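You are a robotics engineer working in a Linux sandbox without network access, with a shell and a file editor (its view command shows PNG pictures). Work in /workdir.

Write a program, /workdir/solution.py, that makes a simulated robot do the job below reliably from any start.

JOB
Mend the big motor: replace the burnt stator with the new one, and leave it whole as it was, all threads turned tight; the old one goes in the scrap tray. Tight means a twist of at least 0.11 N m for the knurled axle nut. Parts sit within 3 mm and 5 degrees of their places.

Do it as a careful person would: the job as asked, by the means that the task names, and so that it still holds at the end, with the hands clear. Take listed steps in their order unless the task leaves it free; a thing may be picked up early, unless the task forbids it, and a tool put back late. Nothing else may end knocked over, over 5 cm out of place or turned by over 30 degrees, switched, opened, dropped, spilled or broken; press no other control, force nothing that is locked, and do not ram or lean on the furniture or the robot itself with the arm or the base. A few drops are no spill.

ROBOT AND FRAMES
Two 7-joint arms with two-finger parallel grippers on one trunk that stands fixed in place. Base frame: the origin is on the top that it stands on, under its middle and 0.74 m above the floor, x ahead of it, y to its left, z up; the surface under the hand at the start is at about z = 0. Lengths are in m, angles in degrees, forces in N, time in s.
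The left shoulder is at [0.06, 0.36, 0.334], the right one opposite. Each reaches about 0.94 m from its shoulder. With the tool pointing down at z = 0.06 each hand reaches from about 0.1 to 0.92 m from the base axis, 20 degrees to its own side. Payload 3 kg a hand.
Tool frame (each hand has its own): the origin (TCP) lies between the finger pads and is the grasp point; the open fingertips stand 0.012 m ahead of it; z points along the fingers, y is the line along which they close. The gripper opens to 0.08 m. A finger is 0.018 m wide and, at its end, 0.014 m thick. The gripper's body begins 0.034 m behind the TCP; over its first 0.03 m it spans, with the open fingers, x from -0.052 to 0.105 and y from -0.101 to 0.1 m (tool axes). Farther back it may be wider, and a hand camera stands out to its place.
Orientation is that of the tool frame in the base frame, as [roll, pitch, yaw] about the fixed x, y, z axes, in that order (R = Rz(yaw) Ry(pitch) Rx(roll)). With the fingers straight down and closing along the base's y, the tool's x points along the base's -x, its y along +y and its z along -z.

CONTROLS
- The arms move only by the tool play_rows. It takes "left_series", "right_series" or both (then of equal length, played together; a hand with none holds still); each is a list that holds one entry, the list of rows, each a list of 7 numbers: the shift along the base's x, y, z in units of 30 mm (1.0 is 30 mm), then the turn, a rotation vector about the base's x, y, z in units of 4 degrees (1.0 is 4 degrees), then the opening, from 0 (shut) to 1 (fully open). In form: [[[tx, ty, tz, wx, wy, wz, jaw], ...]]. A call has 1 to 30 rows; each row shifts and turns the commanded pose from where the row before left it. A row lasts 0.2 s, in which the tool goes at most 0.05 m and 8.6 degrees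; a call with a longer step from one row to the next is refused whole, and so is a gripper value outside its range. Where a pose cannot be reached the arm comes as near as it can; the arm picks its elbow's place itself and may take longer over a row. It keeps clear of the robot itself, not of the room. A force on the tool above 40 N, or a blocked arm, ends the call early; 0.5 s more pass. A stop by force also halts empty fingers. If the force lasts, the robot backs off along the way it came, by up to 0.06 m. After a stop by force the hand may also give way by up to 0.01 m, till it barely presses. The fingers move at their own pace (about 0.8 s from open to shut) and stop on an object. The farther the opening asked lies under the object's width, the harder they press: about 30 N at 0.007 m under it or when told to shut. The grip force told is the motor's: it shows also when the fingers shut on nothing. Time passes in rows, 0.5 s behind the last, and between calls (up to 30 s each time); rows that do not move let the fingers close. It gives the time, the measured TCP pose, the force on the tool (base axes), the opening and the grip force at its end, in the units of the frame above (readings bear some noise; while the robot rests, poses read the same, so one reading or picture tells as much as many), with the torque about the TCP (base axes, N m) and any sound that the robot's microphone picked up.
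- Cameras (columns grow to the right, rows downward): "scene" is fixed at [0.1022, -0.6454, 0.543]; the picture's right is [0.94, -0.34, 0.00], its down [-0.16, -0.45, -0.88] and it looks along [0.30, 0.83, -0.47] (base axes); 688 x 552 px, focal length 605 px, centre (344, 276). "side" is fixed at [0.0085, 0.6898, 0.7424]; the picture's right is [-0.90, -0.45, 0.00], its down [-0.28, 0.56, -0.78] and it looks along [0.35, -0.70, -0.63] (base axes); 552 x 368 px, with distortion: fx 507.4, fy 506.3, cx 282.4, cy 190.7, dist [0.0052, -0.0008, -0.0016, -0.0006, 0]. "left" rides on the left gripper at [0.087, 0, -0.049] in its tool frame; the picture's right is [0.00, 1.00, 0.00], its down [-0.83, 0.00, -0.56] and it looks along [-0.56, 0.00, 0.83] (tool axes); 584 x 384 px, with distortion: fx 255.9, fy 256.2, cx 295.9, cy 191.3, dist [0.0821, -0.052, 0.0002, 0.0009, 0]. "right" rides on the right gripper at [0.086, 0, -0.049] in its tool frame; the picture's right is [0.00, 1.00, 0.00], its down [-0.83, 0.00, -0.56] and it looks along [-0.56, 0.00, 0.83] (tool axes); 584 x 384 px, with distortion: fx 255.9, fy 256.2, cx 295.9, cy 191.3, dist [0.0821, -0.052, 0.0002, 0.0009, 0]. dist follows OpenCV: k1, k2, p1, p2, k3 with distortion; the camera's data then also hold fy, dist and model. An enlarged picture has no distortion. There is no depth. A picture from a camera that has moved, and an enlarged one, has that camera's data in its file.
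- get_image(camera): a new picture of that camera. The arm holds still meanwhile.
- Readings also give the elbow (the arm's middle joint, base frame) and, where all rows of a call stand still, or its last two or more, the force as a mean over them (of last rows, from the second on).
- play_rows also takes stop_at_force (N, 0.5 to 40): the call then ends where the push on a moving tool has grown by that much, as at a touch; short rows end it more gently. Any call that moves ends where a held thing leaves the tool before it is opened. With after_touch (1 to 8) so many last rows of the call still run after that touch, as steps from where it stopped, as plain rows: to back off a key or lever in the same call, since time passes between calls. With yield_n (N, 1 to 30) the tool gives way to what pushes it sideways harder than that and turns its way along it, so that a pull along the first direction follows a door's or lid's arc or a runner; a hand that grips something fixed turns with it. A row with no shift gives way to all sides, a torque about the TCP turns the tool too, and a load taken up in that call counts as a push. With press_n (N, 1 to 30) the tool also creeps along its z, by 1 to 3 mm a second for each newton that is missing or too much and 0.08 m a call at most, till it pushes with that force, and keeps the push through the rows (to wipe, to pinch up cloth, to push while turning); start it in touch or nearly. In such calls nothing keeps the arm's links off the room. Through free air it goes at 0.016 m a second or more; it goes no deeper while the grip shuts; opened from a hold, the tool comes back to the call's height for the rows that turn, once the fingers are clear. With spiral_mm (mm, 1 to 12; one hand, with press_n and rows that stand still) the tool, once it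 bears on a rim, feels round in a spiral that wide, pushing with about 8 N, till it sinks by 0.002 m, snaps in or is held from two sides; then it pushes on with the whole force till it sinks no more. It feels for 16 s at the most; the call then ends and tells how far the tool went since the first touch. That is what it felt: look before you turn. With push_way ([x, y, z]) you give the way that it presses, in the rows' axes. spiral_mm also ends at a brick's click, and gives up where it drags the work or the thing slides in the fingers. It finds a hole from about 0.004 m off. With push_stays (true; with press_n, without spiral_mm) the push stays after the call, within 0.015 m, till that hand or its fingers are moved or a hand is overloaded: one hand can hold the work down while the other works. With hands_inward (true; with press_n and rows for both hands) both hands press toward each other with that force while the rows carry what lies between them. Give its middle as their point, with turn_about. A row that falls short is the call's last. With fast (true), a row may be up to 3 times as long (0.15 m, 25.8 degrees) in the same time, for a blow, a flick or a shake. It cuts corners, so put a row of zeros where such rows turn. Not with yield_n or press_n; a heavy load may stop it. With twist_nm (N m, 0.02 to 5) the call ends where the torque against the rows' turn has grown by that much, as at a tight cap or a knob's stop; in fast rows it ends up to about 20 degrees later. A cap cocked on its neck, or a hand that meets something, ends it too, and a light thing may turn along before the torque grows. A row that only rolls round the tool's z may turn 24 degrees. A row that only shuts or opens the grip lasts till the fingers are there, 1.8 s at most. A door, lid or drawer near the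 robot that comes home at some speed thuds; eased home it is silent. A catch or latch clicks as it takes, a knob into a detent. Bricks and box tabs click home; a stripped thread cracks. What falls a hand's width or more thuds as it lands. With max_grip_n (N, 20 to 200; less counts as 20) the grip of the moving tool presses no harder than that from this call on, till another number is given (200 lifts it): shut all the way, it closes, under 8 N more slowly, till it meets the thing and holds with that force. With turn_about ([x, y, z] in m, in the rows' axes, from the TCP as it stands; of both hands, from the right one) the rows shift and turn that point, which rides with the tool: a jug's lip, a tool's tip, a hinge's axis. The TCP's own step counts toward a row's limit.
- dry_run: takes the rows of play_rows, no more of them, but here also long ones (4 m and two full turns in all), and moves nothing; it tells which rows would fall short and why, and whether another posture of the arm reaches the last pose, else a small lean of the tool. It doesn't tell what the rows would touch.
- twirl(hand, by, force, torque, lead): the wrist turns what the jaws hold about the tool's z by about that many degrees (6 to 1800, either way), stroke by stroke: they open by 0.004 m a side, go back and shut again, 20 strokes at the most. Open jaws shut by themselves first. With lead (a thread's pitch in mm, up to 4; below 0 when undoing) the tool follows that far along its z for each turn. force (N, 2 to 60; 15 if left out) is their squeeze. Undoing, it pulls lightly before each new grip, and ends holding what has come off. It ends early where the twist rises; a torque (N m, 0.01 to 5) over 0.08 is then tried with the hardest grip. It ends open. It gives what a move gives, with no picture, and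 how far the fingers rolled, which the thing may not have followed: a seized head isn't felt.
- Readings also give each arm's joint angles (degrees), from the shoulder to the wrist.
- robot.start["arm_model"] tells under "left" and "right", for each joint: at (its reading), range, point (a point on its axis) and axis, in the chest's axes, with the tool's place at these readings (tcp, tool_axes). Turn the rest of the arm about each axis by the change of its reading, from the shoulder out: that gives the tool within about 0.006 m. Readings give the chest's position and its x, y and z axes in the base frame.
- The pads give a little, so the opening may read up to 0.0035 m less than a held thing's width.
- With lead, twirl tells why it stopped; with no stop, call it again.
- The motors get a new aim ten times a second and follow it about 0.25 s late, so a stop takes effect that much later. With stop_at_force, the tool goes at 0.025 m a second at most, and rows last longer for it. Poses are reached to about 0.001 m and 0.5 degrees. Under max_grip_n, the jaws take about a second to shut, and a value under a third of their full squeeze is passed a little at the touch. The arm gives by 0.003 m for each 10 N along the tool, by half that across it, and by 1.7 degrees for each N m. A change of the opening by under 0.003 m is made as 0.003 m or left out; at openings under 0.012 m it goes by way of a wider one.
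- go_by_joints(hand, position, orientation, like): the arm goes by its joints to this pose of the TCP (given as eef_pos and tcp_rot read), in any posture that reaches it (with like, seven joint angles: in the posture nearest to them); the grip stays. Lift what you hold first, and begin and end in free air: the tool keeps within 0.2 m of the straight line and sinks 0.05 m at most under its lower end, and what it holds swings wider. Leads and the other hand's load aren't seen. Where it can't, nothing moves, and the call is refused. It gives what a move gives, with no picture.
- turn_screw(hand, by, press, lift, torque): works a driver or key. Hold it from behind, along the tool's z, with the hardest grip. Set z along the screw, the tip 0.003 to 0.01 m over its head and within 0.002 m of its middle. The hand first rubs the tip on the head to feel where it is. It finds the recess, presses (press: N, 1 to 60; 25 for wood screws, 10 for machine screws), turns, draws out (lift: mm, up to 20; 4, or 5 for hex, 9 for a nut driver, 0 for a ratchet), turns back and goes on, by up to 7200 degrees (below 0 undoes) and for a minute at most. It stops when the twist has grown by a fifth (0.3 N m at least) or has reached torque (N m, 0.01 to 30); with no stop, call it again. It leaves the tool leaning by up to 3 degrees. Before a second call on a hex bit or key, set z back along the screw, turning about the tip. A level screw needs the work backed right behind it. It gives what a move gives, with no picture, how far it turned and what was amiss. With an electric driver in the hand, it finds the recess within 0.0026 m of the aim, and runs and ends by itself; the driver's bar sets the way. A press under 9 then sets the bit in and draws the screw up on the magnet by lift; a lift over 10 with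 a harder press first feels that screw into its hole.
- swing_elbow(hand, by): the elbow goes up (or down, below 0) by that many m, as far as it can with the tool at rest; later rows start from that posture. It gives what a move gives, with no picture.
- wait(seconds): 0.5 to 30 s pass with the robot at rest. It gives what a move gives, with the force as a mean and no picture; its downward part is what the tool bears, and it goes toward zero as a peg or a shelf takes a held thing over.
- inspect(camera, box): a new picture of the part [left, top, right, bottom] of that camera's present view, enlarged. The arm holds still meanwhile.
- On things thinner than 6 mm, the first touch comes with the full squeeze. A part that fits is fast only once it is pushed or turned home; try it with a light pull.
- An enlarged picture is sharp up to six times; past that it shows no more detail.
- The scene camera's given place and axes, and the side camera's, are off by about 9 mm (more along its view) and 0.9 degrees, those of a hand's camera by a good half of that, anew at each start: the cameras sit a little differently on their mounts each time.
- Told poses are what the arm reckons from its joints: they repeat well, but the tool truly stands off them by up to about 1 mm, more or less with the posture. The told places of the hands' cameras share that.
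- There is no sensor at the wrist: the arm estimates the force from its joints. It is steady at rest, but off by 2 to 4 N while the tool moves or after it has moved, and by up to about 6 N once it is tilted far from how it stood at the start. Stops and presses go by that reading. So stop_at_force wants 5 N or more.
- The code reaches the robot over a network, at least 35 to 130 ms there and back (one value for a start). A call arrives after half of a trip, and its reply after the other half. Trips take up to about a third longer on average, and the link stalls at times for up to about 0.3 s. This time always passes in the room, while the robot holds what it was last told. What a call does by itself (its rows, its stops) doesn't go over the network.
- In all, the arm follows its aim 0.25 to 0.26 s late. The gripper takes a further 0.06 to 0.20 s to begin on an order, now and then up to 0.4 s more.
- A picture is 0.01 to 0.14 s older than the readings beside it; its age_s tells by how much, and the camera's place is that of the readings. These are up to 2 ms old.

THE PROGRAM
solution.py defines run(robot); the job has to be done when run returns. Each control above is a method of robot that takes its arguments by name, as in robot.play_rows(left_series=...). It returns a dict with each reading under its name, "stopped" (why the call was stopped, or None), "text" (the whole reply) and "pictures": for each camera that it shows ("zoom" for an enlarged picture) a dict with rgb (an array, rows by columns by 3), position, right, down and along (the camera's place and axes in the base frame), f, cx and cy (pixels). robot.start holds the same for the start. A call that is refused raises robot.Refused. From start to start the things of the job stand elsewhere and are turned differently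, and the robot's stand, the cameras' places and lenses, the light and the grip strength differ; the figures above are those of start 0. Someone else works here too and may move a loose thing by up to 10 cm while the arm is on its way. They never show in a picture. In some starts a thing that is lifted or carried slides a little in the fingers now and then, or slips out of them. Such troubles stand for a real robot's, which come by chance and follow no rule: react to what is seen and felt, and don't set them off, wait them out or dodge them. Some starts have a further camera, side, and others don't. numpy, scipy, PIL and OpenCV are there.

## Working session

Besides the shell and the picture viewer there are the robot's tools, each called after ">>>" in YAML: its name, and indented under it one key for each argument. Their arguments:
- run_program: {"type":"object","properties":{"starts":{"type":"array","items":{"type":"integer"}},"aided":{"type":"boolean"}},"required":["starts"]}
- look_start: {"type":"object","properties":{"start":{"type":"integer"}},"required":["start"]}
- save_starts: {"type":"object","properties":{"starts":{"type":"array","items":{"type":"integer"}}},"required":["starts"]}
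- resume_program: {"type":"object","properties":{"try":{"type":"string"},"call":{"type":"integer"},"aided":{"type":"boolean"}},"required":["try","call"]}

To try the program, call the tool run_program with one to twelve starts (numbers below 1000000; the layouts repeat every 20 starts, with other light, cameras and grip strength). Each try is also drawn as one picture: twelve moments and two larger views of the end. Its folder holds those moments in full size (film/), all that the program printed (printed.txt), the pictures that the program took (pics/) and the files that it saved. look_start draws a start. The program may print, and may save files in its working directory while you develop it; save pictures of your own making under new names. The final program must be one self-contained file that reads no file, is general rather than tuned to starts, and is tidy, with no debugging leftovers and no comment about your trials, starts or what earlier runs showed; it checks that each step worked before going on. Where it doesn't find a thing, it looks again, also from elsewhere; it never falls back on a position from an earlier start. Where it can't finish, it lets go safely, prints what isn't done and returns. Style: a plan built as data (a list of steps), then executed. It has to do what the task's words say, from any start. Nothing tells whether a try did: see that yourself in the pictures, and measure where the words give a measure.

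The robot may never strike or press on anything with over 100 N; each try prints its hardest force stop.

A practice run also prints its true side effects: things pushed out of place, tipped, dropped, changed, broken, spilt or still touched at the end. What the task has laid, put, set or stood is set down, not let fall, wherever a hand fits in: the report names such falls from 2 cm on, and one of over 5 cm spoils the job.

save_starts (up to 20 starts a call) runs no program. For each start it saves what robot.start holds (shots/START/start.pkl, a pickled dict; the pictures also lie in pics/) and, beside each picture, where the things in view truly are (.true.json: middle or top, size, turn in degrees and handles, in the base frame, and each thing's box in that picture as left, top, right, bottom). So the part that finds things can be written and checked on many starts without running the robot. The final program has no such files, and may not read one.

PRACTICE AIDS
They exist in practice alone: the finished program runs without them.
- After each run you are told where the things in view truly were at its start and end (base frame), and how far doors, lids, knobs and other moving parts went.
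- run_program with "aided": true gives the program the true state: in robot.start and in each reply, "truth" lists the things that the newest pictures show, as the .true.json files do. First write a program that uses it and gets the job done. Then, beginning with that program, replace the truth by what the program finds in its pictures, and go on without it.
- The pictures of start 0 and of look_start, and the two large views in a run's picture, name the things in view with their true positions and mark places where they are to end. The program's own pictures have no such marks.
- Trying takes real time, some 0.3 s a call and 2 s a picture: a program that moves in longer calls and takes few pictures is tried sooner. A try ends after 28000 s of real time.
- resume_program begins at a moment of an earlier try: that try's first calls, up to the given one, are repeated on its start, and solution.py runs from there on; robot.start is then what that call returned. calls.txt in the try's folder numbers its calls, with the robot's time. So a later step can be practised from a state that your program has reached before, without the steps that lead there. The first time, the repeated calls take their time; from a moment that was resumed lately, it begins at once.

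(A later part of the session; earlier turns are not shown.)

```bash
cd /workdir; cat dev/src/50_eyes.py
```

```text
def round_edge(half, z, *margins):
    return np.vstack([rectangle(half, z, 5, margin)[:, 0] for margin in margins])


def across_leaflet(z, ys, before=0.0):
    return np.array([[z / LEAFLET_SLOPE - before, side * y, z] for y in ys for side in (-1, 1)])


MOTOR_MARKS = [("motor", round_edge(PLATE_HALF, PLATE_TOP, -0.006)), ("table", round_edge(PLATE_HALF, 0, 0.008)),
               ("near_blue", ring(0.012, 0.08, 6))]
TRAY_MARKS = [("red", round_edge(TRAY_HALF, TRAY_RIM, -0.002, -0.006)),
              ("not_red", round_edge(TRAY_HALF, TRAY_RIM, 0.002, 0.006))]
LEAFLET_MARKS = [("table", across_leaflet(0, np.arange(0.02, 0.21, 0.03), 0.008)),
                 ("grey", across_leaflet(0.012, np.arange(0.02, 0.21, 0.03))),
                 ("grey", across_leaflet(0.03, (0.19, 0.2))), ("table", across_leaflet(0.03, (0.22, 0.23)))]
SURE, FAINT = 0.5, 0.36    # scores of a match that needs no second thought, and of the poorest that counts


def shifts_within(reach, step, zs=(0,)):
    steps = np.arange(-reach, reach, step)
    return np.stack(np.meshgrid(steps, steps, zs), axis=-1).reshape(-1, 3)


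def on_sight_line(view, point, z):
    return point + (point - view.position) * (z - point[2]) / (point[2] - view.position[2])


class Eyes:
    """Finds and measures things with the hand camera."""

    def __init__(self, arm, bench):
        self.arm, self.bench = arm, bench
        self.correction = np.zeros(6)   # of the camera's place and axes
        self.white = None               # the camera's colour cast
        self.lens = None                # the camera's data, in the tool frame
        self.overviews = []

    def wide(self, in_the_way):
        """The camera's whole view, down to the first of these points of the tool frame."""
        picture = self.arm.call("get_image", camera="right")["pictures"]["right"]
        point, axes = self.arm.point, self.arm.axes
        if self.lens is None:
            self.lens = {**picture, **{name: picture[name] @ axes for name in ("right", "down", "along")},
                         "position": (picture["position"] - point) @ axes}
            light = View(picture, self.correction).light[picture["rgb"].max(axis=-1) < 240]
            brightest = light[light.min(axis=1) >= np.percentile(light.min(axis=1), 97)]
            self.white = np.median(brightest - brightest[:, 1:2], axis=0)
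        view = View(picture, self.correction, self.white)
        view.frame[1] = view.project(point + in_the_way[in_the_way[:, 2] > 0] @ axes.T)[:, 1].min() - 10
        return view

    def close(self, point, size):
        """An enlarged view that spans size at a point."""
        whole, point = View(self.lens, self.correction), (point - self.arm.point) @ self.arm.axes
        extent = whole.frame * np.clip(size * whole.scale(point) / whole.frame[1], 1 / 6, 1)
        corner = np.clip(whole.project(point) - extent / 2, 0, whole.frame - extent)
        reply = self.arm.call("inspect", camera="right", box=[int(v) for v in (*corner, *(corner + extent))])
        return View(reply["pictures"]["zoom"], self.correction, self.white)

    # ---- the table

    def survey(self):
        """Find the bare table, the leaflet and the tray in the overviews; give about where the motor is."""
        bench = self.bench
        for view in self.overviews:
            view.aim(self.correction)
        bench.table = table = TableMap(self.overviews, (0.35, 0.05), 0.6, 0.004)
        before_robot = table.cells[..., 0] > 0.1
        motor = table.best_place(MOTOR_MARKS, range(-90, 90, 10), before_robot)[1].centre
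        at_hand = table.distance_from(motor[:2] if bench.axle is None else bench.axle) < WORK_RADIUS
        bench.tray = table.best_place(TRAY_MARKS, range(-90, 90, 5), at_hand)[1]
        off_the_wall = table.cells[..., 0] < table.far_edge - LEAFLET_HALF[0]
        score, leaflet = table.best_place(LEAFLET_MARKS, range(-60, 61, 2), at_hand & before_robot & off_the_wall)
        bench.leaflet = leaflet if score > 0.5 else None
        print("  .survey", score, leaflet, bench.tray, motor, table.far_edge)
        return motor

    def locate(self, marks, point, reach, in_the_way):
        """Where the thing with these marks is, if it is in view within reach of a point."""
        table = TableMap([self.wide(in_the_way)], point, reach + 0.09, 0.0015)
        score, place = table.best_place(marks, range(-90, 90, 3), table.distance_from(point[:2]) < reach)
        print("  .locate", score, place)
        return place if score > 0.65 else None

    def sees_tray(self, in_the_way):
        """Whether what shows of the tray's rim is where it should be."""
        view, tray = self.wide(in_the_way), self.bench.tray
        marks = [(view.colours[colour], tray.centre + points @ tray.axes.T) for colour, points in TRAY_MARKS]
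        print("  .rim", [(view.read(mask, points).sum(), view.shows(points).sum()) for mask, points in marks])
        return all(view.read(mask, points).sum() >= 0.5 * view.shows(points).sum() for mask, points in marks)

    # ---- the motor

    def set_motor(self, axle, plate_yaw, propeller_yaw):
        bench = self.bench
        bench.axle, bench.plate_yaw = axle, plate_yaw
        bench.home_yaw = {part: plate_yaw for part in LOOKS} | {PROPELLER: propeller_yaw}
        bench.places = {part: bench.on_axle(part) for part in OLD_MOTOR}

    def fit_motor(self, views, plate_yaw):
        """Fit the motor and the camera's errors together: to the plate, then to the propeller as well."""
        plate, propeller = rectangle(PLATE_HALF, PLATE_TOP, 24), {view: np.zeros((0, 2, 3)) for view in views}
        z = self.bench.on_axle(PROPELLER).centre[2]

        def edges_of(view, values):
            x, y, plate_yaw, propeller_yaw, *correction = values
            view.aim(np.array(correction))
            return np.vstack([placed(plate, [x, y, 0], turn("z", plate_yaw)),
                              placed(propeller[view], [x, y, z], turn("z", propeller_yaw))])

        spread = np.array([0.01, 0.01, 10, 3, 0.006, 0.006, 0.01, 0.01, 0.01, 0.01])
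        values = [*self.bench.axle, plate_yaw, 0, *self.correction]
        values, _ = fit_edges(views, edges_of, values, spread, (36, 36, 20, 10, 5), shade=np.array([1.0, 0, -1]))
        centre = np.array([*values[:2], z])
        axes = Match(views[0], PROPELLER, centre).spun(centre, np.eye(3))
        values[3] = bearing_of(axes[:, 0])
        for view in views:
            propeller[view] = np.vstack([outline(PROPELLER, (view.position - centre) @ axes)[0], blade_edges()])
        return fit_edges(views, edges_of, values, spread, (8, 5, 3, 2))

    def calibrate(self, views):
        """Find the axle and correct the camera; tell whether the views fit well enough."""
        fits = [self.fit_motor(views, self.bench.plate_yaw + more) for more in range(0, 180, 30)]
        values, share = max(fits, key=lambda fit: fit[1])
        print("  .calibrate", len(views), share, values, *(f"{fit[1]:.2f}" for fit in fits))
        if share < 0.55:
            return False
        self.correction = values[4:]
        self.set_motor(values[:2], *values[2:4])
        self.survey()
        return True

    # ---- the parts

    def guesses(self, part, view, point, reach, tips):
        """The ways in which a part may rest where a point shows, in groups: by its tip, and on the motor."""
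        def at(underside, tip, yaw=0.0):
            return Place(on_sight_line(view, point, underside + part.half_height(tip)), yaw, tip)

        ends = (0,) if part.two_sided else (0, 180)
        groups = [[at(z, tip) for z in (0, PLATE_TOP)] for tip in ends]
        groups += [[at(TRAY_FLOOR, tip, yaw) for yaw in range(0, 180 if tip == 90 and part.two_sided else 360, 15)]
                   for tip in tips]
        high = [at(z, tip) for z in np.arange(0.049, AXLE_TOP + 0.005, 0.008) for tip in ends]
        high = [guess for guess in high if np.linalg.norm(guess.centre[:2] - self.bench.axle) < reach + FLANGE_RADIUS]
        return [*groups, high]

    def place_of(self, part, view, sighting):
        """The place of a sighted part, put right to what it rests on; none if no part can be there."""
        bench, axes = self.bench, sighting.axes
        tip = np.degrees(np.arccos(np.clip(axes[2, 2], -1, 1)))
        if abs(wrap(tip, 90)) < 7:
            tip = 90 * round(tip / 90)
        yaw = bearing_of(axes[:, 1]) - 90 if tip in (0, 180) or part is PROPELLER else bearing_of(axes[:, 2])
        place = Place(sighting.centre, yaw, tip, score=sighting.score - 0.1 * (tip not in (0, 180)))
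        place = place.flipped if part.two_sided and tip > 90 else place
        underside = place.centre[2] - part.half_height(tip)
        from_axle = np.linalg.norm(place.centre[:2] - bench.axle)
        if from_axle < 0.004 and underside > 0.04:
            seated = abs(underside - part.seat) < 0.0025
            return replace(place, centre=bench.on_axle(part, None if seated else underside).centre, mounted=True)
        through_axle = from_axle < part.radius and underside < AXLE_TOP - 0.01
        if through_axle or not -0.012 < underside < (AXLE_TOP + 0.01 if from_axle < 0.06 else 0.04):
            return None
        support = min((0, TRAY_FLOOR, PLATE_TOP), key=lambda level: abs(underside - level))
        if underside < support + 0.002:
            return replace(place, centre=on_sight_line(view, place.centre, support + part.half_height(tip)))
        return place

    def measure(self, part, place):
        """Where exactly a part is, if it is about at a place."""
        view = self.close(place.centre, 0.15 if part is PROPELLER else max(0.06, 4 * part.radius))
        match, found = Match(view, part, place.centre), []
        threaded = [self.bench.on_axle(part, z) for z in np.arange(part.seat, AXLE_TOP + 0.002, 0.002)]
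        threaded = [guess for guess in threaded
                    if np.linalg.norm(on_sight_line(view, place.centre, guess.centre[2]) - guess.centre) < 0.025]
        for group in filter(None, [[place], threaded[:1], threaded[1:], *self.guesses(part, view, place.centre, 0.012, (25, 90))]):
            for peak in islice(match.peaks(group, shifts_within(0.002 if group[0].mounted else 0.012, 0.0007)), 1):
                found.append(self.place_of(part, view, match.fitted(peak.centre, peak.axes)))
            if found and found[0] and found[0].score > SURE and not found[0].tip:
                break
        print("  .measure", part.name, [p and round(float(p.score), 2) for p in found])
        return max((seen for seen in found if seen and seen.score > FAINT), key=lambda seen: seen.score, default=None)

    def find(self, part, point):
        """Where a part seems to be in the stretch of table round a point; the likeliest place first."""
        point = np.array([*point, 0])
        view = self.close(point, 0.24)
        peaks = Match(view, part, point).peaks(sum(self.guesses(part, view, point, 0.13, (90,)), []), shifts_within(0.13, 0.001))
        others = [place for place in self.bench.places.values() if not place.mounted]
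        peaks = (peak for peak in peaks if all(np.linalg.norm(peak.centre - other.centre) > 0.008 for other in others))
        return sorted(filter(None, [self.measure(part, peak) for peak in islice(peaks, 3)]), key=lambda seen: -seen.score)

    def in_hand(self, part, grip):
        """How a held part sits in the fingers now; none if it is not seen there."""
        point, hand = self.arm.point, self.arm.axes
        centre, axes = point + hand @ grip.offset, hand @ grip.axes
        view = self.close(centre, 0.13 if part is PROPELLER else max(0.05, 3.6 * part.radius))
        match = Match(view, part, centre)
        slides = centre + shifts_within(0.003, 0.0005, np.arange(-0.012, 0.004, 0.0005))
        sighting = match.fitted(slides[match.scores(slides, axes, False).argmax()], axes, sweep=15)
        # Its distance shows poorly, and it slides downward rather than sideways.
        sight, aside = sighting.centre - view.position, (sighting.centre - centre)[:2]
        seen = sighting.centre - sight * (aside @ sight[:2]) / (sight[:2] @ sight[:2] + 0.12 * sight @ sight)
        offset = (seen - point) @ hand * [1, 0, 1]
        swing = Rotation.from_matrix(axes.T @ sighting.axes).as_rotvec(degrees=True)
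        print("  .in_hand", part.name, round(sighting.score, 2), 1000 * (offset - grip.offset), swing.round(1))
        if sighting.score < FAINT:
            return None
        if np.hypot(*swing[:2]) < 3:
            swing[:2] = 0
        slid = np.linalg.norm(offset - grip.offset) > 0.0015
        return Grip(offset if slid else grip.offset, grip.axes @ Rotation.from_rotvec(swing, degrees=True).as_matrix())
```

```bash
cd /workdir; cat dev/src/55_moves.py
```

```text
class Hand:
    """Moves the hand about the bench, and takes and lets go of parts."""

    def __init__(self, arm, bench):
        self.arm, self.bench = arm, bench
        self.held = None        # Part
        self.grip = None        # Grip
        self.shunned = []       # poses in which a grasp has failed

    def shape(self, gap=None):
        """The hand with what it holds, in the tool frame."""
        points = hand_points(max(self.arm.gap, 0.01) if gap is None else gap)
        if self.held:
            points = np.vstack([points, self.grip.offset + part_points(self.held) @ self.grip.axes.T])
        return points

    def way_over(self, *corners):
        """Up, across by the corners and down, no higher than the obstacles call for."""
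        shape, blocks = self.shape(), self.bench.blocks()
        z = max(corner[2] for corner in corners)
        for start, end in zip(corners, corners[1:]):
            span = end - start
            count = int(max(np.linalg.norm(span[:2]) / 0.015, np.abs(span[3:]).max() / 8)) + 2
            for pose in np.linspace(start, end, count):
                while z < HIGH and room(at_height(pose, z), shape, blocks) < (0.012 if count > 2 else 0.002):
                    z += 0.01
        return [at_height(corner, z) for corner in corners] + [corners[-1]]

    def way_to(self, goal, then=()):
        """The simplest way to a pose that the arm can follow, if there is one."""
        start = self.arm.pose
        detours = [[], [at_height(goal, max(goal[2], OPEN_SPACE[2]))],
                   [np.array([*goal[:3], *start[3:]])], [np.array([*start[:3], *goal[3:]])],
                   [np.array([*OPEN_SPACE, *start[3:]]), np.array([*OPEN_SPACE, *goal[3:]])]]
        inward = np.array([*(0.12 * heading(bearing_of(SHOULDER - start[:3]))), 0, 0, 0])
        for draw_back, detour in product((False, True), detours):
            way = self.way_over(start, start + inward)[:-1] if draw_back else [start]
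            way += self.way_over(way[-1], *detour, goal)
            if self.arm.reaches([*way, *then]):
                return way
            if np.linalg.norm(start[:2] - SHOULDER[:2]) < 0.55 and detour is detours[-1]:
                break
        return None

    def travel(self, goal):
        way = self.way_to(goal)
        if not way:
            raise Setback("the arm has no way there")
        for pose in way:
            self.arm.move(pose)

    def best(self, options, gap, blocks, least=0.002):
        """The cheapest of the (cost, pose, ...) options that has room and can be reached."""
        shape, refused = self.shape(gap), list(self.shunned)
        queue = [(cost + strain(pose), number, None) for number, (cost, pose, *_) in enumerate(options)]
        heapq.heapify(queue)
        while queue and len(refused) < len(self.shunned) + 40:
            cost, number, heeded = heapq.heappop(queue)
            pose = options[number][1]
            if heeded is None:
                space = room(pose, shape, blocks)
                if space >= least:
                    heapq.heappush(queue, (cost + 15 * max(0, 0.015 - space), number, 0))
            elif heeded < len(refused):
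                unlike = np.linalg.norm((refused[heeded:] - pose) / [0.06, 0.06, 0.06, 40, 30], axis=1)
                heapq.heappush(queue, (cost + 0.2 * np.maximum(0, 1 - unlike).sum(), number, len(refused)))
            elif self.way_to(at_height(pose, pose[2] + 0.045), then=[pose]):
                return options[number][1:]
            else:
                refused.append(pose)
        return None

    def aim_camera(self, point, distance):
        """Look down on a point as straight as the arm allows; tell whether it got there."""
        point, options = np.array([*point, 0])[:3], []
        for lean, yaw, more in product((18, 34, 0), yaws_at(point, 30), (0, 0.04, 0.08)):
            cost = abs(lean - 18) / 150 + abs(yaw - 90) / 500 + 3 * more
            options.append((cost, np.array([*(point - tool_axes(yaw, lean) @ (CAMERA + (distance + more) * SIGHT)), yaw, lean])))
        choice = self.best(options, None, self.bench.blocks(), 0.012)
        if choice:
            self.travel(choice[0])
        return bool(choice)

    def grasp_options(self, part, place):
        """Ways to take a part, each with a cost for what it leaves to be put right."""
        yaws = yaws_at(place.centre)
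        if part is PROPELLER:
            yaws = snapped(yaws, place.yaw + 90, 180)
        elif 20 < place.tip < 160:
            yaws = np.union1d(yaws[::3], snapped(yaws, place.yaw, 90))
        underside = place.centre[2] - part.half_height(place.tip)
        hold = part.radius + 0.003 if 45 < place.tip < 135 else part.hold
        shifts = [s for s in (-0.008, -0.004, 0, 0.004, 0.007) if abs(s) <= 2 * part.half_height(place.tip) - 0.004]
        liked = 90 if place.mounted else self.arm.pose[3]
        for lean, shift in [(part.lean, 0)] if place.mounted else product(LEANS, shifts):
            z = underside + max(hold, fingertip_depth(lean) + 0.0015)
            for yaw in yaws:
                pose = np.array([*(place.centre[:2] - shift * heading(yaw)), z, yaw, lean])
                grip = Grip.on(place, pose)
                if place.tip < 20:
                    cost = 0.6 * (lean != part.lean or shift != 0) + 15 * abs(shift)
                else:
                    askew = abs(wrap(yaw - place.yaw, 90)) > 1 and place.tip < 160
                    cost = grip.tip(grip.lean) / 150 + 15 * abs(shift - 0.007) + 0.2 * askew
                yield cost + abs(yaw - liked) / 3000, pose, grip

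    def grasp_for(self, part, place):
        """The hand's pose and the grip for taking a part from its place."""
        options = list(self.grasp_options(part, place))
        if part.two_sided and place.tip > 45:
            options += self.grasp_options(part, place.flipped)
        choice = self.best(options, part.opening, self.bench.blocks(part, motor=not place.mounted))
        if not choice:
            raise OutOfReach(f"the hand cannot get at the {part.name}")
        return choice

    def lower_round(self, part, place, pose):
        """Bring the open fingers down round a part."""
        self.arm.set_gap(part.opening)
        top = max(place.centre[2] + part.half_height(place.tip), AXLE_TOP * place.mounted)
        self.arm.move(at_height(pose, top + 0.022), step=0.02)
        if self.arm.feel(pose[2], force=8) and self.arm.point[2] > pose[2] + 0.002:
            self.shunned.append(pose)
            raise Setback("the hand met something on its way down")

    def shut_on(self, part, place):
        self.arm.set_gap(0)
        least, most = 2 * part.radius - 0.005, 2 * part.radius + 0.002
        if place.tip:
            least, most = min(least, part.height - 0.005), part.opening - 0.008
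        if not least < self.arm.gap < most:
            self.shunned.append(self.arm.pose)
            raise Setback(f"the fingers shut to {self.arm.gap:.4f} m")

    def lift(self, part, place, grip):
        """Lift a gripped part off the axle, or off the table and out from under the motor."""
        self.held, self.grip, self.arm.held_gap = part, grip, self.arm.gap
        del self.bench.places[part]
        pose, outward = self.arm.pose, place.centre[:2] - self.bench.axle
        under = FLANGE_RADIUS + part.opening / 2 - np.linalg.norm(outward)
        if under > 0 and not place.mounted:
            self.arm.move(pose + [0, 0, 0.003, 0, 0])
            self.arm.move(pose + [*(under * heading(bearing_of(outward))), 0.003, 0, 0], step=0.005)
        rise = AXLE_TOP + 0.012 - place.centre[2] + part.height / 2 if place.mounted else 0
        if self.arm.feel(self.arm.point[2] + max(rise, 0.015), force=30):
            raise Setback("it does not come free")

    def run_thread(self, way, **options):
        """Twirl the nut down (way 1) or up (way -1) its thread; tell why that ended."""
        pose = self.arm.pose
        for _ in range(2 * TRIES):
            reply = self.arm.twirl(1800 * way, **options)
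            print("  .twirl", reply["stopped"], reply["fingers rolled"], self.arm.point)
            if reply["stopped"]:
                return reply["stopped"]
            travel = abs(reply["fingers rolled"]) / 360 * THREAD_PITCH / 1000
            pose[2] = np.clip(pose[2] - way * travel, NUT.seat + NUT.hold, THREAD_START + NUT.hold)
            self.arm.move(np.array([*pose[:3], self.arm.pose[3], 0]), step=0.01)
        return "no end of the thread was felt"

    def slide_down(self, home, slack):
        """Lower the hand to the height home, feeling for the hole wherever the part catches; tell whether it got there."""
        for _ in range(4):
            touched = self.arm.feel(home - 0.002)
            print("  .insert", touched, round(self.arm.point[2] - home, 4), self.arm.state["right_ft_force"])
            if not touched or self.arm.point[2] < home + slack:
                return True
            reply = self.arm.press(6 if self.held is NUT else 8, spiral_mm=4)
            print("  spiral", reply["stopped"], round(self.arm.point[2] - home, 4))
        return False

    def standing_pose(self, spot, yaw):
        """The hand's pose in which the held part, as upright as may be, touches down at a spot."""
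        grip = self.grip
        pose = grip.hand_pose(spot + [0, 0, self.held.half_height(grip.tip(grip.lean))], yaw)
        return at_height(pose, max(pose[2], spot[2] + fingertip_depth(grip.lean)))

    def set_down(self, spot, yaw):
        """Lower the held part until it stands, and let go."""
        pose = self.standing_pose(spot, yaw)
        tip = 90 * round(self.grip.tip(self.grip.lean) / 90)
        self.arm.move(at_height(pose, self.arm.pose[2]), step=0.02)
        last_touch = np.inf
        while self.arm.feel(pose[2] - 0.001, force=5) and pose[2] + 0.003 < self.arm.point[2] < last_touch - 0.002:
            last_touch = self.arm.point[2]
        self.let_go(self.held, Place(spot + [0, 0, self.held.half_height(tip)], yaw + self.grip.spin, tip))

    def let_go(self, part, place):
        self.held, self.bench.places[part] = None, place
        self.arm.set_gap(self.arm.gap + RELEASE)
        top = max(place.centre[2] + part.half_height(place.tip), AXLE_TOP * place.mounted)
        self.arm.move(at_height(self.arm.pose, max(top + 0.03, self.arm.point[2] + 0.045)), step=0.02)

    def back_off(self):
        """After a setback: loosen the fingers unless they still carry a part, and rise."""
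        if not self.arm.held_gap:
            self.held = None
            self.arm.set_gap(self.arm.gap + RELEASE)
        self.arm.feel(max(self.arm.point[2], AXLE_TOP + 0.05), force=15)
```

```bash
cd /workdir; cat dev/src/60_job.py
```

```text
class Job:
    """The steps of the plan."""

    def __init__(self, robot):
        self.arm = Arm(robot)
        self.bench = Bench()
        self.eyes = Eyes(self.arm, self.bench)
        self.hand = Hand(self.arm, self.bench)
        self.fitted = set()     # the parts that are back on the motor for good

    # ---- finding and taking

    def search(self, part, near):
        """Look for a part that is not where it was: near there, round the motor, then all over."""
        print(f"  looking for the {part.name}")
        self.bench.places.pop(part, None)
        round_motor = [self.bench.axle + 0.07 * heading(angle) for angle in (270, 150, 30)]
        all_over = sorted(np.array([*product((0.1, 0.28, 0.46), (-0.35, -0.15, 0.05, 0.25, 0.45))]),
                          key=lambda point: np.linalg.norm(point - near[:2]))
        for point in [near[:2], *round_motor, *all_over]:
            if not self.hand.aim_camera(point, FAR):
                continue
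            for rough in self.eyes.find(part, point):
                self.hand.aim_camera(rough.centre, NEAR + part.height)
                seen = self.eyes.measure(part, rough)
                if seen:
                    self.bench.places[part] = seen
                    return seen
        raise Unfinished(f"the {part.name} is nowhere to be seen")

    def look_for(self, name, marks, near):
        """Find a large thing by its marks from afar, and look at it again from nearer by."""
        for point in [near, *TABLE_VIEWS]:
            rough = self.hand.aim_camera(point, FAR) and self.eyes.locate(marks, np.array(point), 0.14, self.hand.shape())
            if rough:
                self.hand.aim_camera(rough.centre, MIDWAY)
                return self.eyes.locate(marks, rough.centre, 0.03, self.hand.shape()) or rough
        raise Unfinished(f"the {name} is nowhere to be seen")

    def look_at(self, part):
        """See from here where a part is, and search if it is not in its place."""
        place = self.bench.places[part]
        self.bench.places[part] = self.eyes.measure(part, place) or self.search(part, place.centre)
        return self.bench.places[part]

    def hover_over(self, part):
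        """Poise the hand over a part; give the pose and the grip for taking it."""
        place = self.bench.places[part]
        pose, grip = self.hand.grasp_for(part, place)
        self.hand.travel(at_height(pose, max(pose[2] + 0.045, AXLE_TOP + 0.03 if place.mounted else 0.07)))
        return pose, grip

    def reach_round(self, part):
        """Look until the part is seen under the poised hand, and bring the fingers down round it."""
        for _ in range(TRIES):
            expected = self.bench.places[part]
            pose, grip = self.hover_over(part)
            seen = self.look_at(part)
            shift, swing = seen.centre - expected.centre, wrap(seen.yaw - expected.yaw, 180)
            turned = (part is PROPELLER or 20 < seen.tip < 160) and abs(swing) > 5
            if np.linalg.norm(shift) < 0.004 and abs(seen.tip - expected.tip) < 10 and not turned:
                pose = pose + [*shift, 0, 0]
                self.hand.lower_round(part, seen, pose)
                return seen, grip if seen.tip else Grip.on(seen, pose)
        raise Unfinished(f"the {part.name} does not stay where it is seen")

    def fetch(self, part):
        """Take a part from wherever it is and lift it free."""
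        place, grip = self.reach_round(part)
        if part is NUT and place.mounted:
            outcome = self.hand.run_thread(-1)
            if "come off" not in outcome:
                raise Setback(f"it is still on its thread ({outcome})")
        self.hand.shut_on(part, place)
        self.hand.lift(part, place, grip)

    def check_grip(self):
        """See how the held part sits in the fingers now; tell whether it could go on the axle so."""
        part, grip = self.hand.held, self.hand.grip
        if grip.tip(part.lean) > 8:
            return False
        seen = self.eyes.in_hand(part, grip)
        if seen is None:
            self.arm.stand(3)
            return False
        self.hand.grip = seen
        aside, _, z = tool_axes(0, seen.lean) @ seen.offset
        deeper = z + part.hold - part.height / 2
        return seen.tip(part.lean) < 4 and abs(aside) < 0.0035 and -0.005 < deeper < 0.002

    # ---- putting down

    def parking_options(self):
        """Free spots near the motor, away from the new stator and the tray."""
        part, bench, grip = self.hand.held, self.bench, self.hand.grip
        keep_free = [place.centre[:2] for place in (bench.tray, bench.places.get(NEW_STATOR)) if place]
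        berth = 0.13 if part.height > 0.02 else 0.075
        blocks, outline, here = bench.blocks(), part_points(part)[::3] * [1, 1, 0], self.arm.pose
        for distance in np.arange(0.10, 0.42 if part is PROPELLER else 0.30, 0.015):
            for angle in np.arange(0, 360, 0.9 / distance):
                spot = np.array([*(bench.axle + distance * heading(angle)), 0])
                if clearance(spot[None], blocks) < part.radius + 0.028 or not bench.table.is_bare(spot[None], 0.03):
                    continue
                for yaw in yaws_at(spot, 20):
                    points = spot + outline @ turn("z", yaw + grip.spin).T
                    if part is PROPELLER and (clearance(points, blocks) < 0.02 or not bench.table.is_bare(points, 0.02)):
                        continue
                    nearest = [np.linalg.norm(points[:, :2] - other, axis=1).min() for other in keep_free]
                    way = (distance + np.linalg.norm(spot[:2] - here[:2])) / 2 + abs(yaw - here[3]) / 1500
                    yield way + 2 * sum(max(0, berth - gap) for gap in nearest), self.hand.standing_pose(spot, yaw), spot

    def stand_at(self, spot, yaw):
        self.hand.travel(self.hand.standing_pose(spot + [0, 0, 0.03], yaw))
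        self.check_grip()
        self.hand.set_down(spot, yaw)

    def park(self):
        """Stand the held part on a free spot of the table."""
        part = self.hand.held
        choice = self.hand.best(list(self.parking_options()), self.arm.gap + RELEASE, self.bench.blocks(), 0.008)
        if not choice:
            raise Unfinished(f"there is no free spot for the {part.name}")
        pose, spot = choice
        self.stand_at(spot, pose[3])

    def lay_in_tray(self):
        """Stand the held part on the floor of the tray."""
        for _ in range(TRIES):
            tray, options = self.bench.tray, []
            for yaw, shift in product(snapped(yaws_at(tray.centre), tray.yaw, 10), (0, 0.008)):
                spot = np.array([*(tray.centre[:2] - shift * heading(yaw)), TRAY_FLOOR])
                options.append((shift + abs(yaw - self.arm.pose[3]) / 3000, self.hand.standing_pose(spot, yaw), spot))
            choice = self.hand.best(options, self.arm.gap + RELEASE, self.bench.blocks(), -0.001)
            if not choice or self.hand.grip.tip(self.hand.grip.lean) > 20:
                return self.park()
            pose, spot = choice
            self.hand.travel(at_height(pose, pose[2] + 0.05))
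            if self.eyes.sees_tray(self.hand.shape()):
                return self.stand_at(spot, pose[3])
            self.find_tray()
        raise Unfinished("the tray does not stay where it is seen")

    def mount(self):
        """Slide the held part down the axle to its seat; stand it down first if it is held badly."""
        part, bench, hand = self.hand.held, self.bench, self.hand
        if not self.check_grip():
            return self.park()
        seat = bench.on_axle(part, THREAD_START if part is NUT else None)
        over = bench.on_axle(part, AXLE_TOP + 0.006).centre
        yaws = snapped(yaws_at(over), seat.yaw - hand.grip.spin, part.period)
        options = [(abs(yaw - 90) / 3000, hand.grip.hand_pose(seat.centre, yaw)) for yaw in yaws]
        choice = hand.best(options, self.arm.gap + RELEASE, bench.blocks(motor=False))
        if not choice:
            raise Unfinished(f"the hand cannot get at the motor with the {part.name}")
        yaw = choice[0][3]
        hand.travel(hand.grip.hand_pose(over + [0, 0, 0.008], yaw))
        if not self.check_grip():
            return self.park()
        yaw = snapped(yaw, seat.yaw - hand.grip.spin, part.period)[0]
        self.arm.move(hand.grip.hand_pose(over, yaw), step=0.02)
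        if not hand.slide_down(hand.grip.hand_pose(seat.centre, yaw)[2], 0.004):
            hand.back_off()
            return self.park()
        if part is NUT:
            hand.held, bench.places[part] = None, seat
            hand.run_thread(1, torque=0.15)
        hand.let_go(part, bench.on_axle(part))

    def tighten(self):
        """Turn the nut on in a fresh grip until the wrist measures more than the twist asked for."""
        for torque in TIGHT * np.array([1.6, 1.4, 1.2]):
            self.reach_round(NUT)
            outcome = self.arm.twirl(720, torque=float(torque))["stopped"] or ""
            self.arm.move(at_height(self.arm.pose, AXLE_TOP + 0.045), step=0.02)
            if "torque asked for" in outcome:
                print(f"  the nut bears a twist of {torque:.2f} N m")
                return
        raise Setback("the nut is not tight")

    def push_home(self):
        """Press on the propeller's dome until it snaps in, and try it with a light pull."""
        for force in (30, 33, 36):
            pose, _ = self.hover_over(PROPELLER)
            dome = PROPELLER.seat + PROPELLER.height + fingertip_depth(0)
            self.arm.set_gap(0)
            self.arm.feel(dome + 0.001)
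            self.arm.feel(dome - 0.022, force, pace=0.0015)
            self.arm.move(at_height(pose, dome + 0.015), step=0.01)
            self.arm.set_gap(PROPELLER.opening)
            self.hand.shut_on(PROPELLER, self.reach_round(PROPELLER)[0])
            gripped, start = self.arm.point[2], self.arm.pose
            self.arm.play(np.linspace(start, start + [0, 0, 0.003, 0, 0], 5)[1:])
            rise = self.arm.stand(2)["right_eef_pos"][2] - gripped
            print("  .pull", force, rise, self.arm.state["right_ft_force"])
            self.arm.move(start, step=0.002)
            self.hand.let_go(PROPELLER, self.bench.on_axle(PROPELLER))
            if rise < 0.0015:
                return
        raise Unfinished("the propeller does not snap in")

    def bring(self, part, deliver, arrived):
        """Fetch a part and deliver it, again after each setback, until it is seen to be there."""
        for _ in range(2 * TRIES):
            try:
                if not self.hand.held:
                    if part not in self.bench.places:
                        self.search(part, self.arm.point)
                    if arrived(part, self.bench.places[part]):
                        return True
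                    self.fetch(part)
                deliver()
                self.look_at(part)
            except Setback as setback:
                print(f"  {part.name}: {setback}")
                self.hand.back_off()
            except OutOfReach:
                if not self.make_room(part):
                    raise
                return False
        raise Unfinished(f"the {part.name} could not be brought to its place")

    def make_room(self, part):
        """Take parts off the axle until the hand gets at one that has fallen beside the motor."""
        mounted = [other for other, place in self.bench.places.items() if place.mounted]
        if not mounted or part in mounted or np.linalg.norm(self.bench.places[part].centre[:2] - self.bench.axle) > 0.09:
            return False
        self.take_off(max(mounted, key=lambda other: (other.seat + other.height)))
        self.take_off(part)
        return True

    # ---- checks

    def is_parked(self, part, place):
        on_table = place.centre[2] - part.height / 2 < PLATE_TOP / 2
        return on_table and not place.tip

    def is_in_tray(self, part, place):
        tray = self.bench.tray
        inside = np.all(np.abs((place.centre - tray.centre) @ tray.axes)[:2] < TRAY_HALF)
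        return bool(inside) and place.centre[2] < TRAY_RIM

    def is_seated(self, part, place):
        return place.mounted and not place.tip and abs(place.centre[2] - part.height / 2 - part.seat) < 0.002

    # ---- the plan's steps

    def clear_left_arm(self):
        """Swing the left arm round until it points away from the work."""
        for angle, reach in ((45, 0.5), (90, 0.6), (135, 0.6)):
            point = [*(LEFT_SHOULDER + reach * heading(angle)), 0.45]
            reply = self.arm.call("go_by_joints", hand="left", position=[float(v) for v in point],
                                  orientation=[180, 0, 180 + angle], like=[-angle, 10, 0, 100, 0, 70, 0])
            if np.linalg.norm(np.subtract(point, reply["left_eef_pos"])) > 0.05:
                raise Unfinished("the left arm did not get out of the way")

    def survey(self):
        for point in TABLE_VIEWS:
            self.hand.aim_camera(point, FAR)
            self.eyes.overviews.append(self.eyes.wide(self.hand.shape()))
        motor = self.eyes.survey()
        self.eyes.set_motor(motor[:2], 0, 0)

    def calibrate(self):
        motor, views = self.look_for("motor", MOTOR_MARKS, self.bench.axle), []
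        self.eyes.set_motor(motor.centre[:2], motor.yaw, motor.yaw)
        for z, yaw, lean in MOTOR_VIEWS:
            options = [(abs(swing) / 100 + 5 * rise, np.array([*self.bench.axle, z + rise, yaw + swing, lean]))
                       for swing in range(-45, 46, 15) for rise in (0, 0.02, 0.05)]
            choice = self.hand.best(options, None, self.bench.blocks(), 0.008)
            if choice:
                self.hand.travel(choice[0])
                views.append(self.eyes.close(np.array([*self.bench.axle, 0.06]), 0.19))
        if len(views) < 3 or not self.eyes.calibrate(views):
            raise Setback("the motor could not be measured")

    def find_tray(self):
        self.bench.tray = self.look_for("tray", TRAY_MARKS, self.bench.tray.centre)

    def find_spare(self, part):
        table, marks = self.bench.table, [(LOOKS[part].top, ring(0.018, part.height, 12)), ("table", ring(0.035, 0, 12))]
        self.search(part, table.best_place(marks, [0], table.distance_from(self.bench.axle) < WORK_RADIUS)[1].centre)

    def take_off(self, part):
        self.fitted.discard(part)
        self.bring(part, self.park, self.is_parked)

    def scrap(self, part):
        if not self.bring(part, self.lay_in_tray, self.is_in_tray):
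            raise Setback("it had to be fetched out from under the motor")

    def check_scrap(self, part):
        for _ in range(TRIES):
            self.find_tray()
            if self.is_in_tray(part, self.look_at(part)):
                return
            self.scrap(part)
        raise Unfinished(f"the {part.name} does not stay in the tray")

    def put_on(self, part):
        """Seat a part, and first any that belong under it and had to come off again."""
        for _ in range(TRIES):
            missing = [other for other in NEW_MOTOR[:NEW_MOTOR.index(part) + 1] if other not in self.fitted]
            if not missing:
                return
            if self.bring(missing[0], self.mount, self.is_seated):
                secure = {NUT: self.tighten, PROPELLER: self.push_home}.get(missing[0])
                if secure:
                    secure()
                self.fitted.add(missing[0])
        raise Unfinished(f"the {part.name} could not be seated")

    def withdraw(self):
        self.arm.move(at_height(self.arm.pose, max(self.arm.pose[2], OPEN_SPACE[2])))

    # ---- carrying out the plan

    def attempt(self, step, *arguments):
        """Carry out a step, again if it meets a setback."""
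        for _ in range(3):
            try:
                return getattr(self, step)(*arguments)
            except Setback as setback:
                print(f"  {setback}")
                self.hand.back_off()
        raise Unfinished("it failed three times")

    def give_up(self, troubles):
        """Stand down what the hand holds, and take the hand clear."""
        for step in ["park"] * bool(self.hand.held) + ["withdraw"]:
            try:
                self.attempt(step)
            except troubles as trouble:
                print(f"could not {step}: {trouble}")


def run(robot):
    job, troubles = Job(robot), (Setback, Unfinished, robot.Refused)
    for number, (title, *step) in enumerate(PLAN):
        print(f"step {number + 1}: {title}")
        try:
            job.attempt(*step)
        except troubles as trouble:
            print(f"stopped: {trouble}")
            job.give_up(troubles)
            print("not done: " + "; ".join(title for title, *_ in PLAN[number:]))
            return
    print("done: the motor is whole again with the new stator, and the burnt one is in the tray")
```

```bash
cd /workdir; cat dev/src/90_probe.py dev/src/x_drop.py; cat dev/sub.py; cat dev/shots.py dev/lib.py dev/t_show.py; ls runs | tail -30
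```

```text
import inspect as _inspect, pickle as _pickle, time as _time, traceback as _tb
np.set_printoptions(precision=4, suppress=True, linewidth=200)
_plain_run = run; SAID = globals().get("SAID", 9)


class _Proxy:
    def __init__(s, robot):
        s._r = robot; s.start = robot.start; s.Refused = robot.Refused; s.log = []; s.trace = []; s.n = 0; s.last = {}
    def __getattr__(s, name):
        def call(**k):
            r = getattr(s._r, name)(**k); s.n += 1
            fr = [f for f in _inspect.stack(0)[1:9]]
            path = [f.function for f in fr]
            loc = {}
            for f in fr[::-1]:
                for key in ("part", "place", "grip"):
                    v = f.frame.f_locals.get(key)
                    if v is not None: loc[key] = v.name if key == "part" else dict(v.__dict__) if hasattr(v, "__dict__") else v
            if r.get("pictures"):
                pic = dict(list(r["pictures"].values())[0])
                pic["rgb"] = cv2.imencode(".png", np.ascontiguousarray(pic["rgb"]))[1]
                s.log.append(dict(n=s.n, path=path, loc=loc, pic=pic, truth=r.get("truth"),
                                  state=s.last))
            if "right_eef_pos" in r: s.last = {a: b for a, b in r.items() if a.startswith("right_")}
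            heard = [l for l in r["text"].split("\n") if l.startswith("heard")]
            if "right_eef_pos" in r:
                s.trace.append(f"{s.n:4d} t={r['clock']:6.1f} {name:9s} {'<'.join(path[1:5]):44s} p={r['right_eef_pos']} r={r['right_tcp_rot']} F={r['right_ft_force']} Mz={r['right_moment'][2]} gap={r['right_finger_gap']} g={r['right_grip_force']} q={[int(q) for q in r['right_joint angles']]} {(r['stopped'] or '')[:110]} {heard or ''}")
            else:
                s.trace.append(f"{s.n:4d} {name} {r.get('right hand would fall short', '')[:200]}")
            if heard and "thud" in heard[0]: print("  HEARD", heard, "call", s.n)
            return r
        return call


_TRUE = {"propeller": "large black propeller", "knurled nut": "knurled axle nut", "bell": "motor bell", "bearing": "ball bearing"}
def _true(eyes, part):
    for t in eyes.arm.robot.log[-1]["truth"] or []:
        if t["name"] == _TRUE.get(part.name, part.name): return np.array([*t["centre"][:2], np.mean(t["foot_top_z"])]), t
    return None, None
_measure, _in_hand = Eyes.measure, Eyes.in_hand
def _m(self, part, place):
    p = _measure(self, part, place); c, t = _true(self, part)
    print("  .place", self.arm.robot.n, part.name, p and (p.centre, round(p.yaw), round(p.tip), p.mounted), t and (t["centre"], t["yaw"], t["tilt"]))
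    if t and p and (np.linalg.norm(p.centre - c) > 0.0035 or abs(wrap(p.tip - t["tilt"], 180)) > 8 and abs(p.tip + t["tilt"] - 180) > 8): print("  WRONG", self.arm.robot.n, part.name, 1000 * (p.centre - c), round(p.tip), t["tilt"])
    if t and not p and np.linalg.norm(place.centre - c) < 0.012: print("  MISSED", self.arm.robot.n, part.name, t["tilt"])
    return p
def _h(self, part, grip):
    g = _in_hand(self, part, grip); c, t = _true(self, part)
    if t:
        off = (c - self.arm.point) @ self.arm.axes; print("  .truehand", part.name, 1000 * (off - grip.offset), t["tilt"])
        if g and np.linalg.norm(off - g.offset) > 0.003: print("  HANDWRONG", self.arm.robot.n, part.name, 1000 * (g.offset - off))
        if not g and np.linalg.norm(off - grip.offset) < 0.01: print("  HANDMISSED", self.arm.robot.n, part.name)
    return g
Eyes.measure, Eyes.in_hand = _m, _h


def run(robot):
    proxy = _Proxy(robot); t0 = _time.time(); c0 = _time.process_time()
    try:
        import builtins, io, contextlib
        buf = io.StringIO()
        with contextlib.redirect_stdout(buf):
            try: _plain_run(proxy)
            except Exception: print(_tb.format_exc())
        open("log.txt", "w").write(buf.getvalue())
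        step = ""; said = set()
        for line in buf.getvalue().split("\n"):
            if line.startswith("step "): step = line.split(":")[0][5:]
            elif line.strip() and not line.startswith(("  .", "not done", "  looking", "  the nut bears", "done", "  spiral", "  HEARD")) and line[:60] not in said and len(said) < SAID:
                said.add(line[:60]); print(step, line.strip()[:110])
        if "Traceback" in buf.getvalue(): print(buf.getvalue()[-500:])
    except Exception:
        print(_tb.format_exc())
    finally:
        _pickle.dump(proxy.log, open("shots.pkl", "wb"))
        open("trace.txt", "w").write("\n".join(proxy.trace))
        print(f"calls {proxy.n}, pictures {len(proxy.log)}, real {_time.time() - t0:.0f} s, cpu {_time.process_time() - c0:.0f} s")

SAID = 14
_rng = None; _dropped = set()
def _dropper(name, chance):
    plain = getattr(Job, name)
    def step(self):
        global _rng
        if _rng is None: _rng = np.random.default_rng(int(1e7 * abs(self.eyes.correction[0])))
        part = self.hand.held
        if part in _dropped or len(_dropped) >= 3 or _rng.random() > chance * (0.3 if part is PROPELLER else 1): return plain(self)
        near = _rng.random() < 0.5
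        for _ in range(6):
            spot = self.bench.axle + (_rng.uniform(0.005, 0.04) if near else _rng.uniform(0.08, 0.16)) * heading(_rng.uniform(0, 360))
            lean = part.lean if near else _rng.uniform(50, 75)
            options = [(abs(yaw - 90) / 1000, np.array([*spot, z, yaw, lean])) for yaw in yaws_at(spot, 20) for z in ((0.16, 0.18) if near else (0.09,))]
            choice = self.hand.best(options, 0.07, self.bench.blocks(), 0.005)
            if choice: break
        else: return plain(self)
        _dropped.add(part); self.hand.travel(choice[0]); self.arm.set_gap(part.opening + 0.005); self.arm.call("wait", seconds=1.5)
        self.arm.call("get_image", camera="side" if "side" in self.arm.robot.start["pictures"] else "scene")
        c, t = _true(self.eyes, part)
        raise Slip(f"DROP {'near' if near else 'leaned'} {t and ((c - [*self.bench.axle, 0]).round(3), t['tilt'])}")
    setattr(Job, name, step)
_dropper("park", 0.3); _dropper("mount", 0.3); _dropper("lay_in_tray", 0.3)
def sub(p,*pairs):
    p='/workdir/dev/src/'+p; s=open(p).read()
    for a,b in pairs:
        assert a in s,(p,a); s=s.replace(a,b)
    open(p,'w').write(s)
def between(f,a,b,new):
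    p='/workdir/dev/src/'+f; s=open(p).read(); i=s.index(a); j=s.index(b,i) if b else len(s); open(p,'w').write(s[:i]+new+s[j:])
import pickle,sys,cv2,numpy as np
def load(run):
    L=pickle.load(open(f'/workdir/runs/{run}/shots.pkl','rb'))
    for s in L: s['pic']['rgb']=cv2.imdecode(s['pic']['rgb'],1); s['run']=run
    return L
def sheet(ims,labels=None,cols=4,scale=0.5,out='/tmp/m.png'):
    ims=[cv2.resize(i,None,fx=scale,fy=scale,interpolation=cv2.INTER_AREA if scale<1 else cv2.INTER_CUBIC) for i in ims]
    h=max(i.shape[0] for i in ims);w=max(i.shape[1] for i in ims);rows=(len(ims)+cols-1)//cols
    W=np.zeros((h*rows,w*min(cols,len(ims)),3),np.uint8)
    for k,i in enumerate(ims):
        i=i.copy()
        if labels: cv2.putText(i,labels[k],(3,13),0,0.42,(0,0,0),3);cv2.putText(i,labels[k],(3,13),0,0.42,(255,255,0),1)
        W[h*(k//cols):h*(k//cols)+i.shape[0],w*(k%cols):w*(k%cols)+i.shape[1]]=i
    cv2.imwrite(out,W[...,::-1])
if __name__=='__main__':
    L=load(sys.argv[1]);a,b=int(sys.argv[2]),int(sys.argv[3]);L=[s for s in L if a<=s['n']<=b]
    sheet([s['pic']['rgb'] for s in L],[f"{s['n']} {s['path'][2]} {s['path'][3]} {s['loc'].get('part','')}" for s in L],int(sys.argv[4]) if len(sys.argv)>4 else 4,float(sys.argv[5]) if len(sys.argv)>5 else 0.55)
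import os
src=''.join(open('/workdir/dev/src/'+f).read() for f in ['10_data.py','20_arm.py','30_bench.py','40_vision.py','50_eyes.py','55_moves.py','60_job.py'] if os.path.exists('/workdir/dev/src/'+f))
open('/tmp/lib_all.py','w').write(src)
exec(compile(src,'/tmp/lib_all.py','exec'))
from data import *
np.set_printoptions(precision=4,suppress=True,linewidth=180)
TRUE = {PROPELLER: "large black propeller", NUT: "knurled axle nut", SPACER: "red spacer", BELL: "motor bell",
        BEARING: "ball bearing", COLLAR: "brass collar", BURNT_STATOR: "burnt stator", NEW_STATOR: "new stator"}
BYNAME={p.name:p for p in TRUE}
def draw(v,pts,im=None,col=(255,0,255),k=1):
    im=cv2.resize(v.picture['rgb'],None,fx=k,fy=k,interpolation=cv2.INTER_CUBIC) if im is None else im
    for p in v.project(pts): cv2.circle(im,tuple(int(round(c*8)) for c in (p+.5)*k-.5),6,col,-1,cv2.LINE_AA,3)
    return im
def white_of(L):
    pic=L[0]['pic']; light=View(pic,np.zeros(6)).light[pic["rgb"].max(axis=-1) < 240]
    b=light[light.min(axis=1) >= np.percentile(light.min(axis=1), 97)]; return np.median(b-b[:,1:2],axis=0)
def logged_cal(r):
    import re
    for l in list(open(f"/workdir/runs/{r}/log.txt"))[::-1]:
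        if '.calibrate' in l and '[' in l: return np.array(l.split('[')[1].split(']')[0].split(),float)[4:]
"""t_show.py run:call ... : re-measure with current code, draw truth (green) and fit (magenta)"""
from lib import *
import sys,io,contextlib
class A: pass
def eyes_for(s,L,cal,white):
    arm=A(); P=s['pic']; st=s['state']; arm.point=np.array(st['right_eef_pos']); arm.axes=Rotation.from_euler('xyz',st['right_tcp_rot'],degrees=True).as_matrix()
    b=Bench(); b.axle=true_axle(L); e=Eyes(arm,b); e.view=View(P,cal,white); e.close=lambda *a: e.view; return e
def true_pose(t):
    return np.array([*t['centre'][:2],np.mean(t['foot_top_z'])])
def redo(r,s,L,cal,white):
    e=eyes_for(s,L,cal,white); p=BYNAME[s['loc']['part']]; t=truth(s).get(TRUE[p]); got=[]
    orig=Match.fitted
    def f(self,*a,**k): x=orig(self,*a,**k); got.append(x); return x
    Match.fitted=f
    with contextlib.redirect_stdout(io.StringIO()):
        res=e.in_hand(p,Grip(**s['loc']['grip'])) if 'in_hand' in s['path'] else e.measure(p,Place(**s['loc']['place']))
    Match.fitted=orig
    return e,p,t,got,res
if __name__=='__main__':
  ims=[];lab=[]
  for a in sys.argv[1:]:
    r,ns=a.split(':'); L=load(r); cal=logged_cal(r); white=white_of(L)
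    for s in [s for s in L if str(s['n']) in ns.split(',')]:
        e,p,t,got,res=redo(r,s,L,cal,white); v=e.view; im=v.picture['rgb'].copy(); o=f"{r[4:]} {s['n']}"
        if got:
            S=max(got); m=Match(v,p,S.centre); im=draw(v,placed(m.model(S.centre,S.axes,True)[0],S.centre,S.axes)[:,0],im); o+=f" fit {S.score:.2f} tip {np.degrees(np.arccos(S.axes[2,2])):.0f}"
            if t: o+=f" {(1000*(S.centre-true_pose(t))).round()}"
        if t and t['tilt']<3:
            c=true_pose(t); m=Match(v,p,c); S=m.fitted(c,turn('z',t['yaw']+90)); im=draw(v,placed(m.model(S.centre,S.axes,True)[0],S.centre,S.axes)[::2,0],im,(0,255,0)); o+=f" true {S.score:.2f}"
        print(o,[round(float(g.score),2) for g in got],t and (t['centre'],t['tilt'])); ims.append(im); lab.append(o)
  sheet(ims,lab,min(3,len(ims)),.8)
030_start47
030_start54
030_start57
031_start41
032_start42
032_start45
032_start46
032_start48
032_start49
032_start50
032_start54
032_start57
033_start50
033_start51
033_start52
033_start53
033_start55
033_start56
033_start57
033_start58
033_start59
033_start60
034_start61
034_start62
034_start63
034_start64
034_start65
034_start66
034_start67
034_start68
```

```bash
cd /workdir/dev; cat t_slips.py; grep -l "slipped" ../runs/0[0-3]*/log.txt | grep -v 034_ | wc -l; ls ../runs | wc -l; timeout 500 python3 t_slips.py 2>&1 | tail -40 | cut -c1-200
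```

```text
from lib import *
import re,sys
for r in runs(sys.argv[1].split(',')):
    T=open(f'/workdir/runs/{r}/trace.txt').read().split('\n'); ev=[l for l in T if 'left the tool' in l]
    if not ev: continue
    L=load(r); ax=true_axle(L)
    for l in ev:
        n=int(l.split()[0]); nxt=[s for s in L if s['n']>n and s['loc'].get('part')]
        if not nxt: continue
        p=BYNAME[nxt[0]['loc']['part']]; t=next((truth(s)[TRUE[p]] for s in nxt[:8] if TRUE[p] in truth(s)),None)
        P=np.array(re.search(r'p=\[(.*?)\]',l).group(1).split(','),float)
        print(r[2:],n,p.name,l.split()[3 if 't= ' not in l else 4][5:34],'hand',(P-[*ax,0]).round(2),'->',t and ((np.array(t['centre'])-[*ax,0]).round(3),t['tilt']))
19
97
Traceback (most recent call last):
  File "/workdir/dev/t_slips.py", line 3, in <module>
    for r in runs(sys.argv[1].split(',')):
                  ~~~~~~~~^^^
IndexError: list index out of range
```

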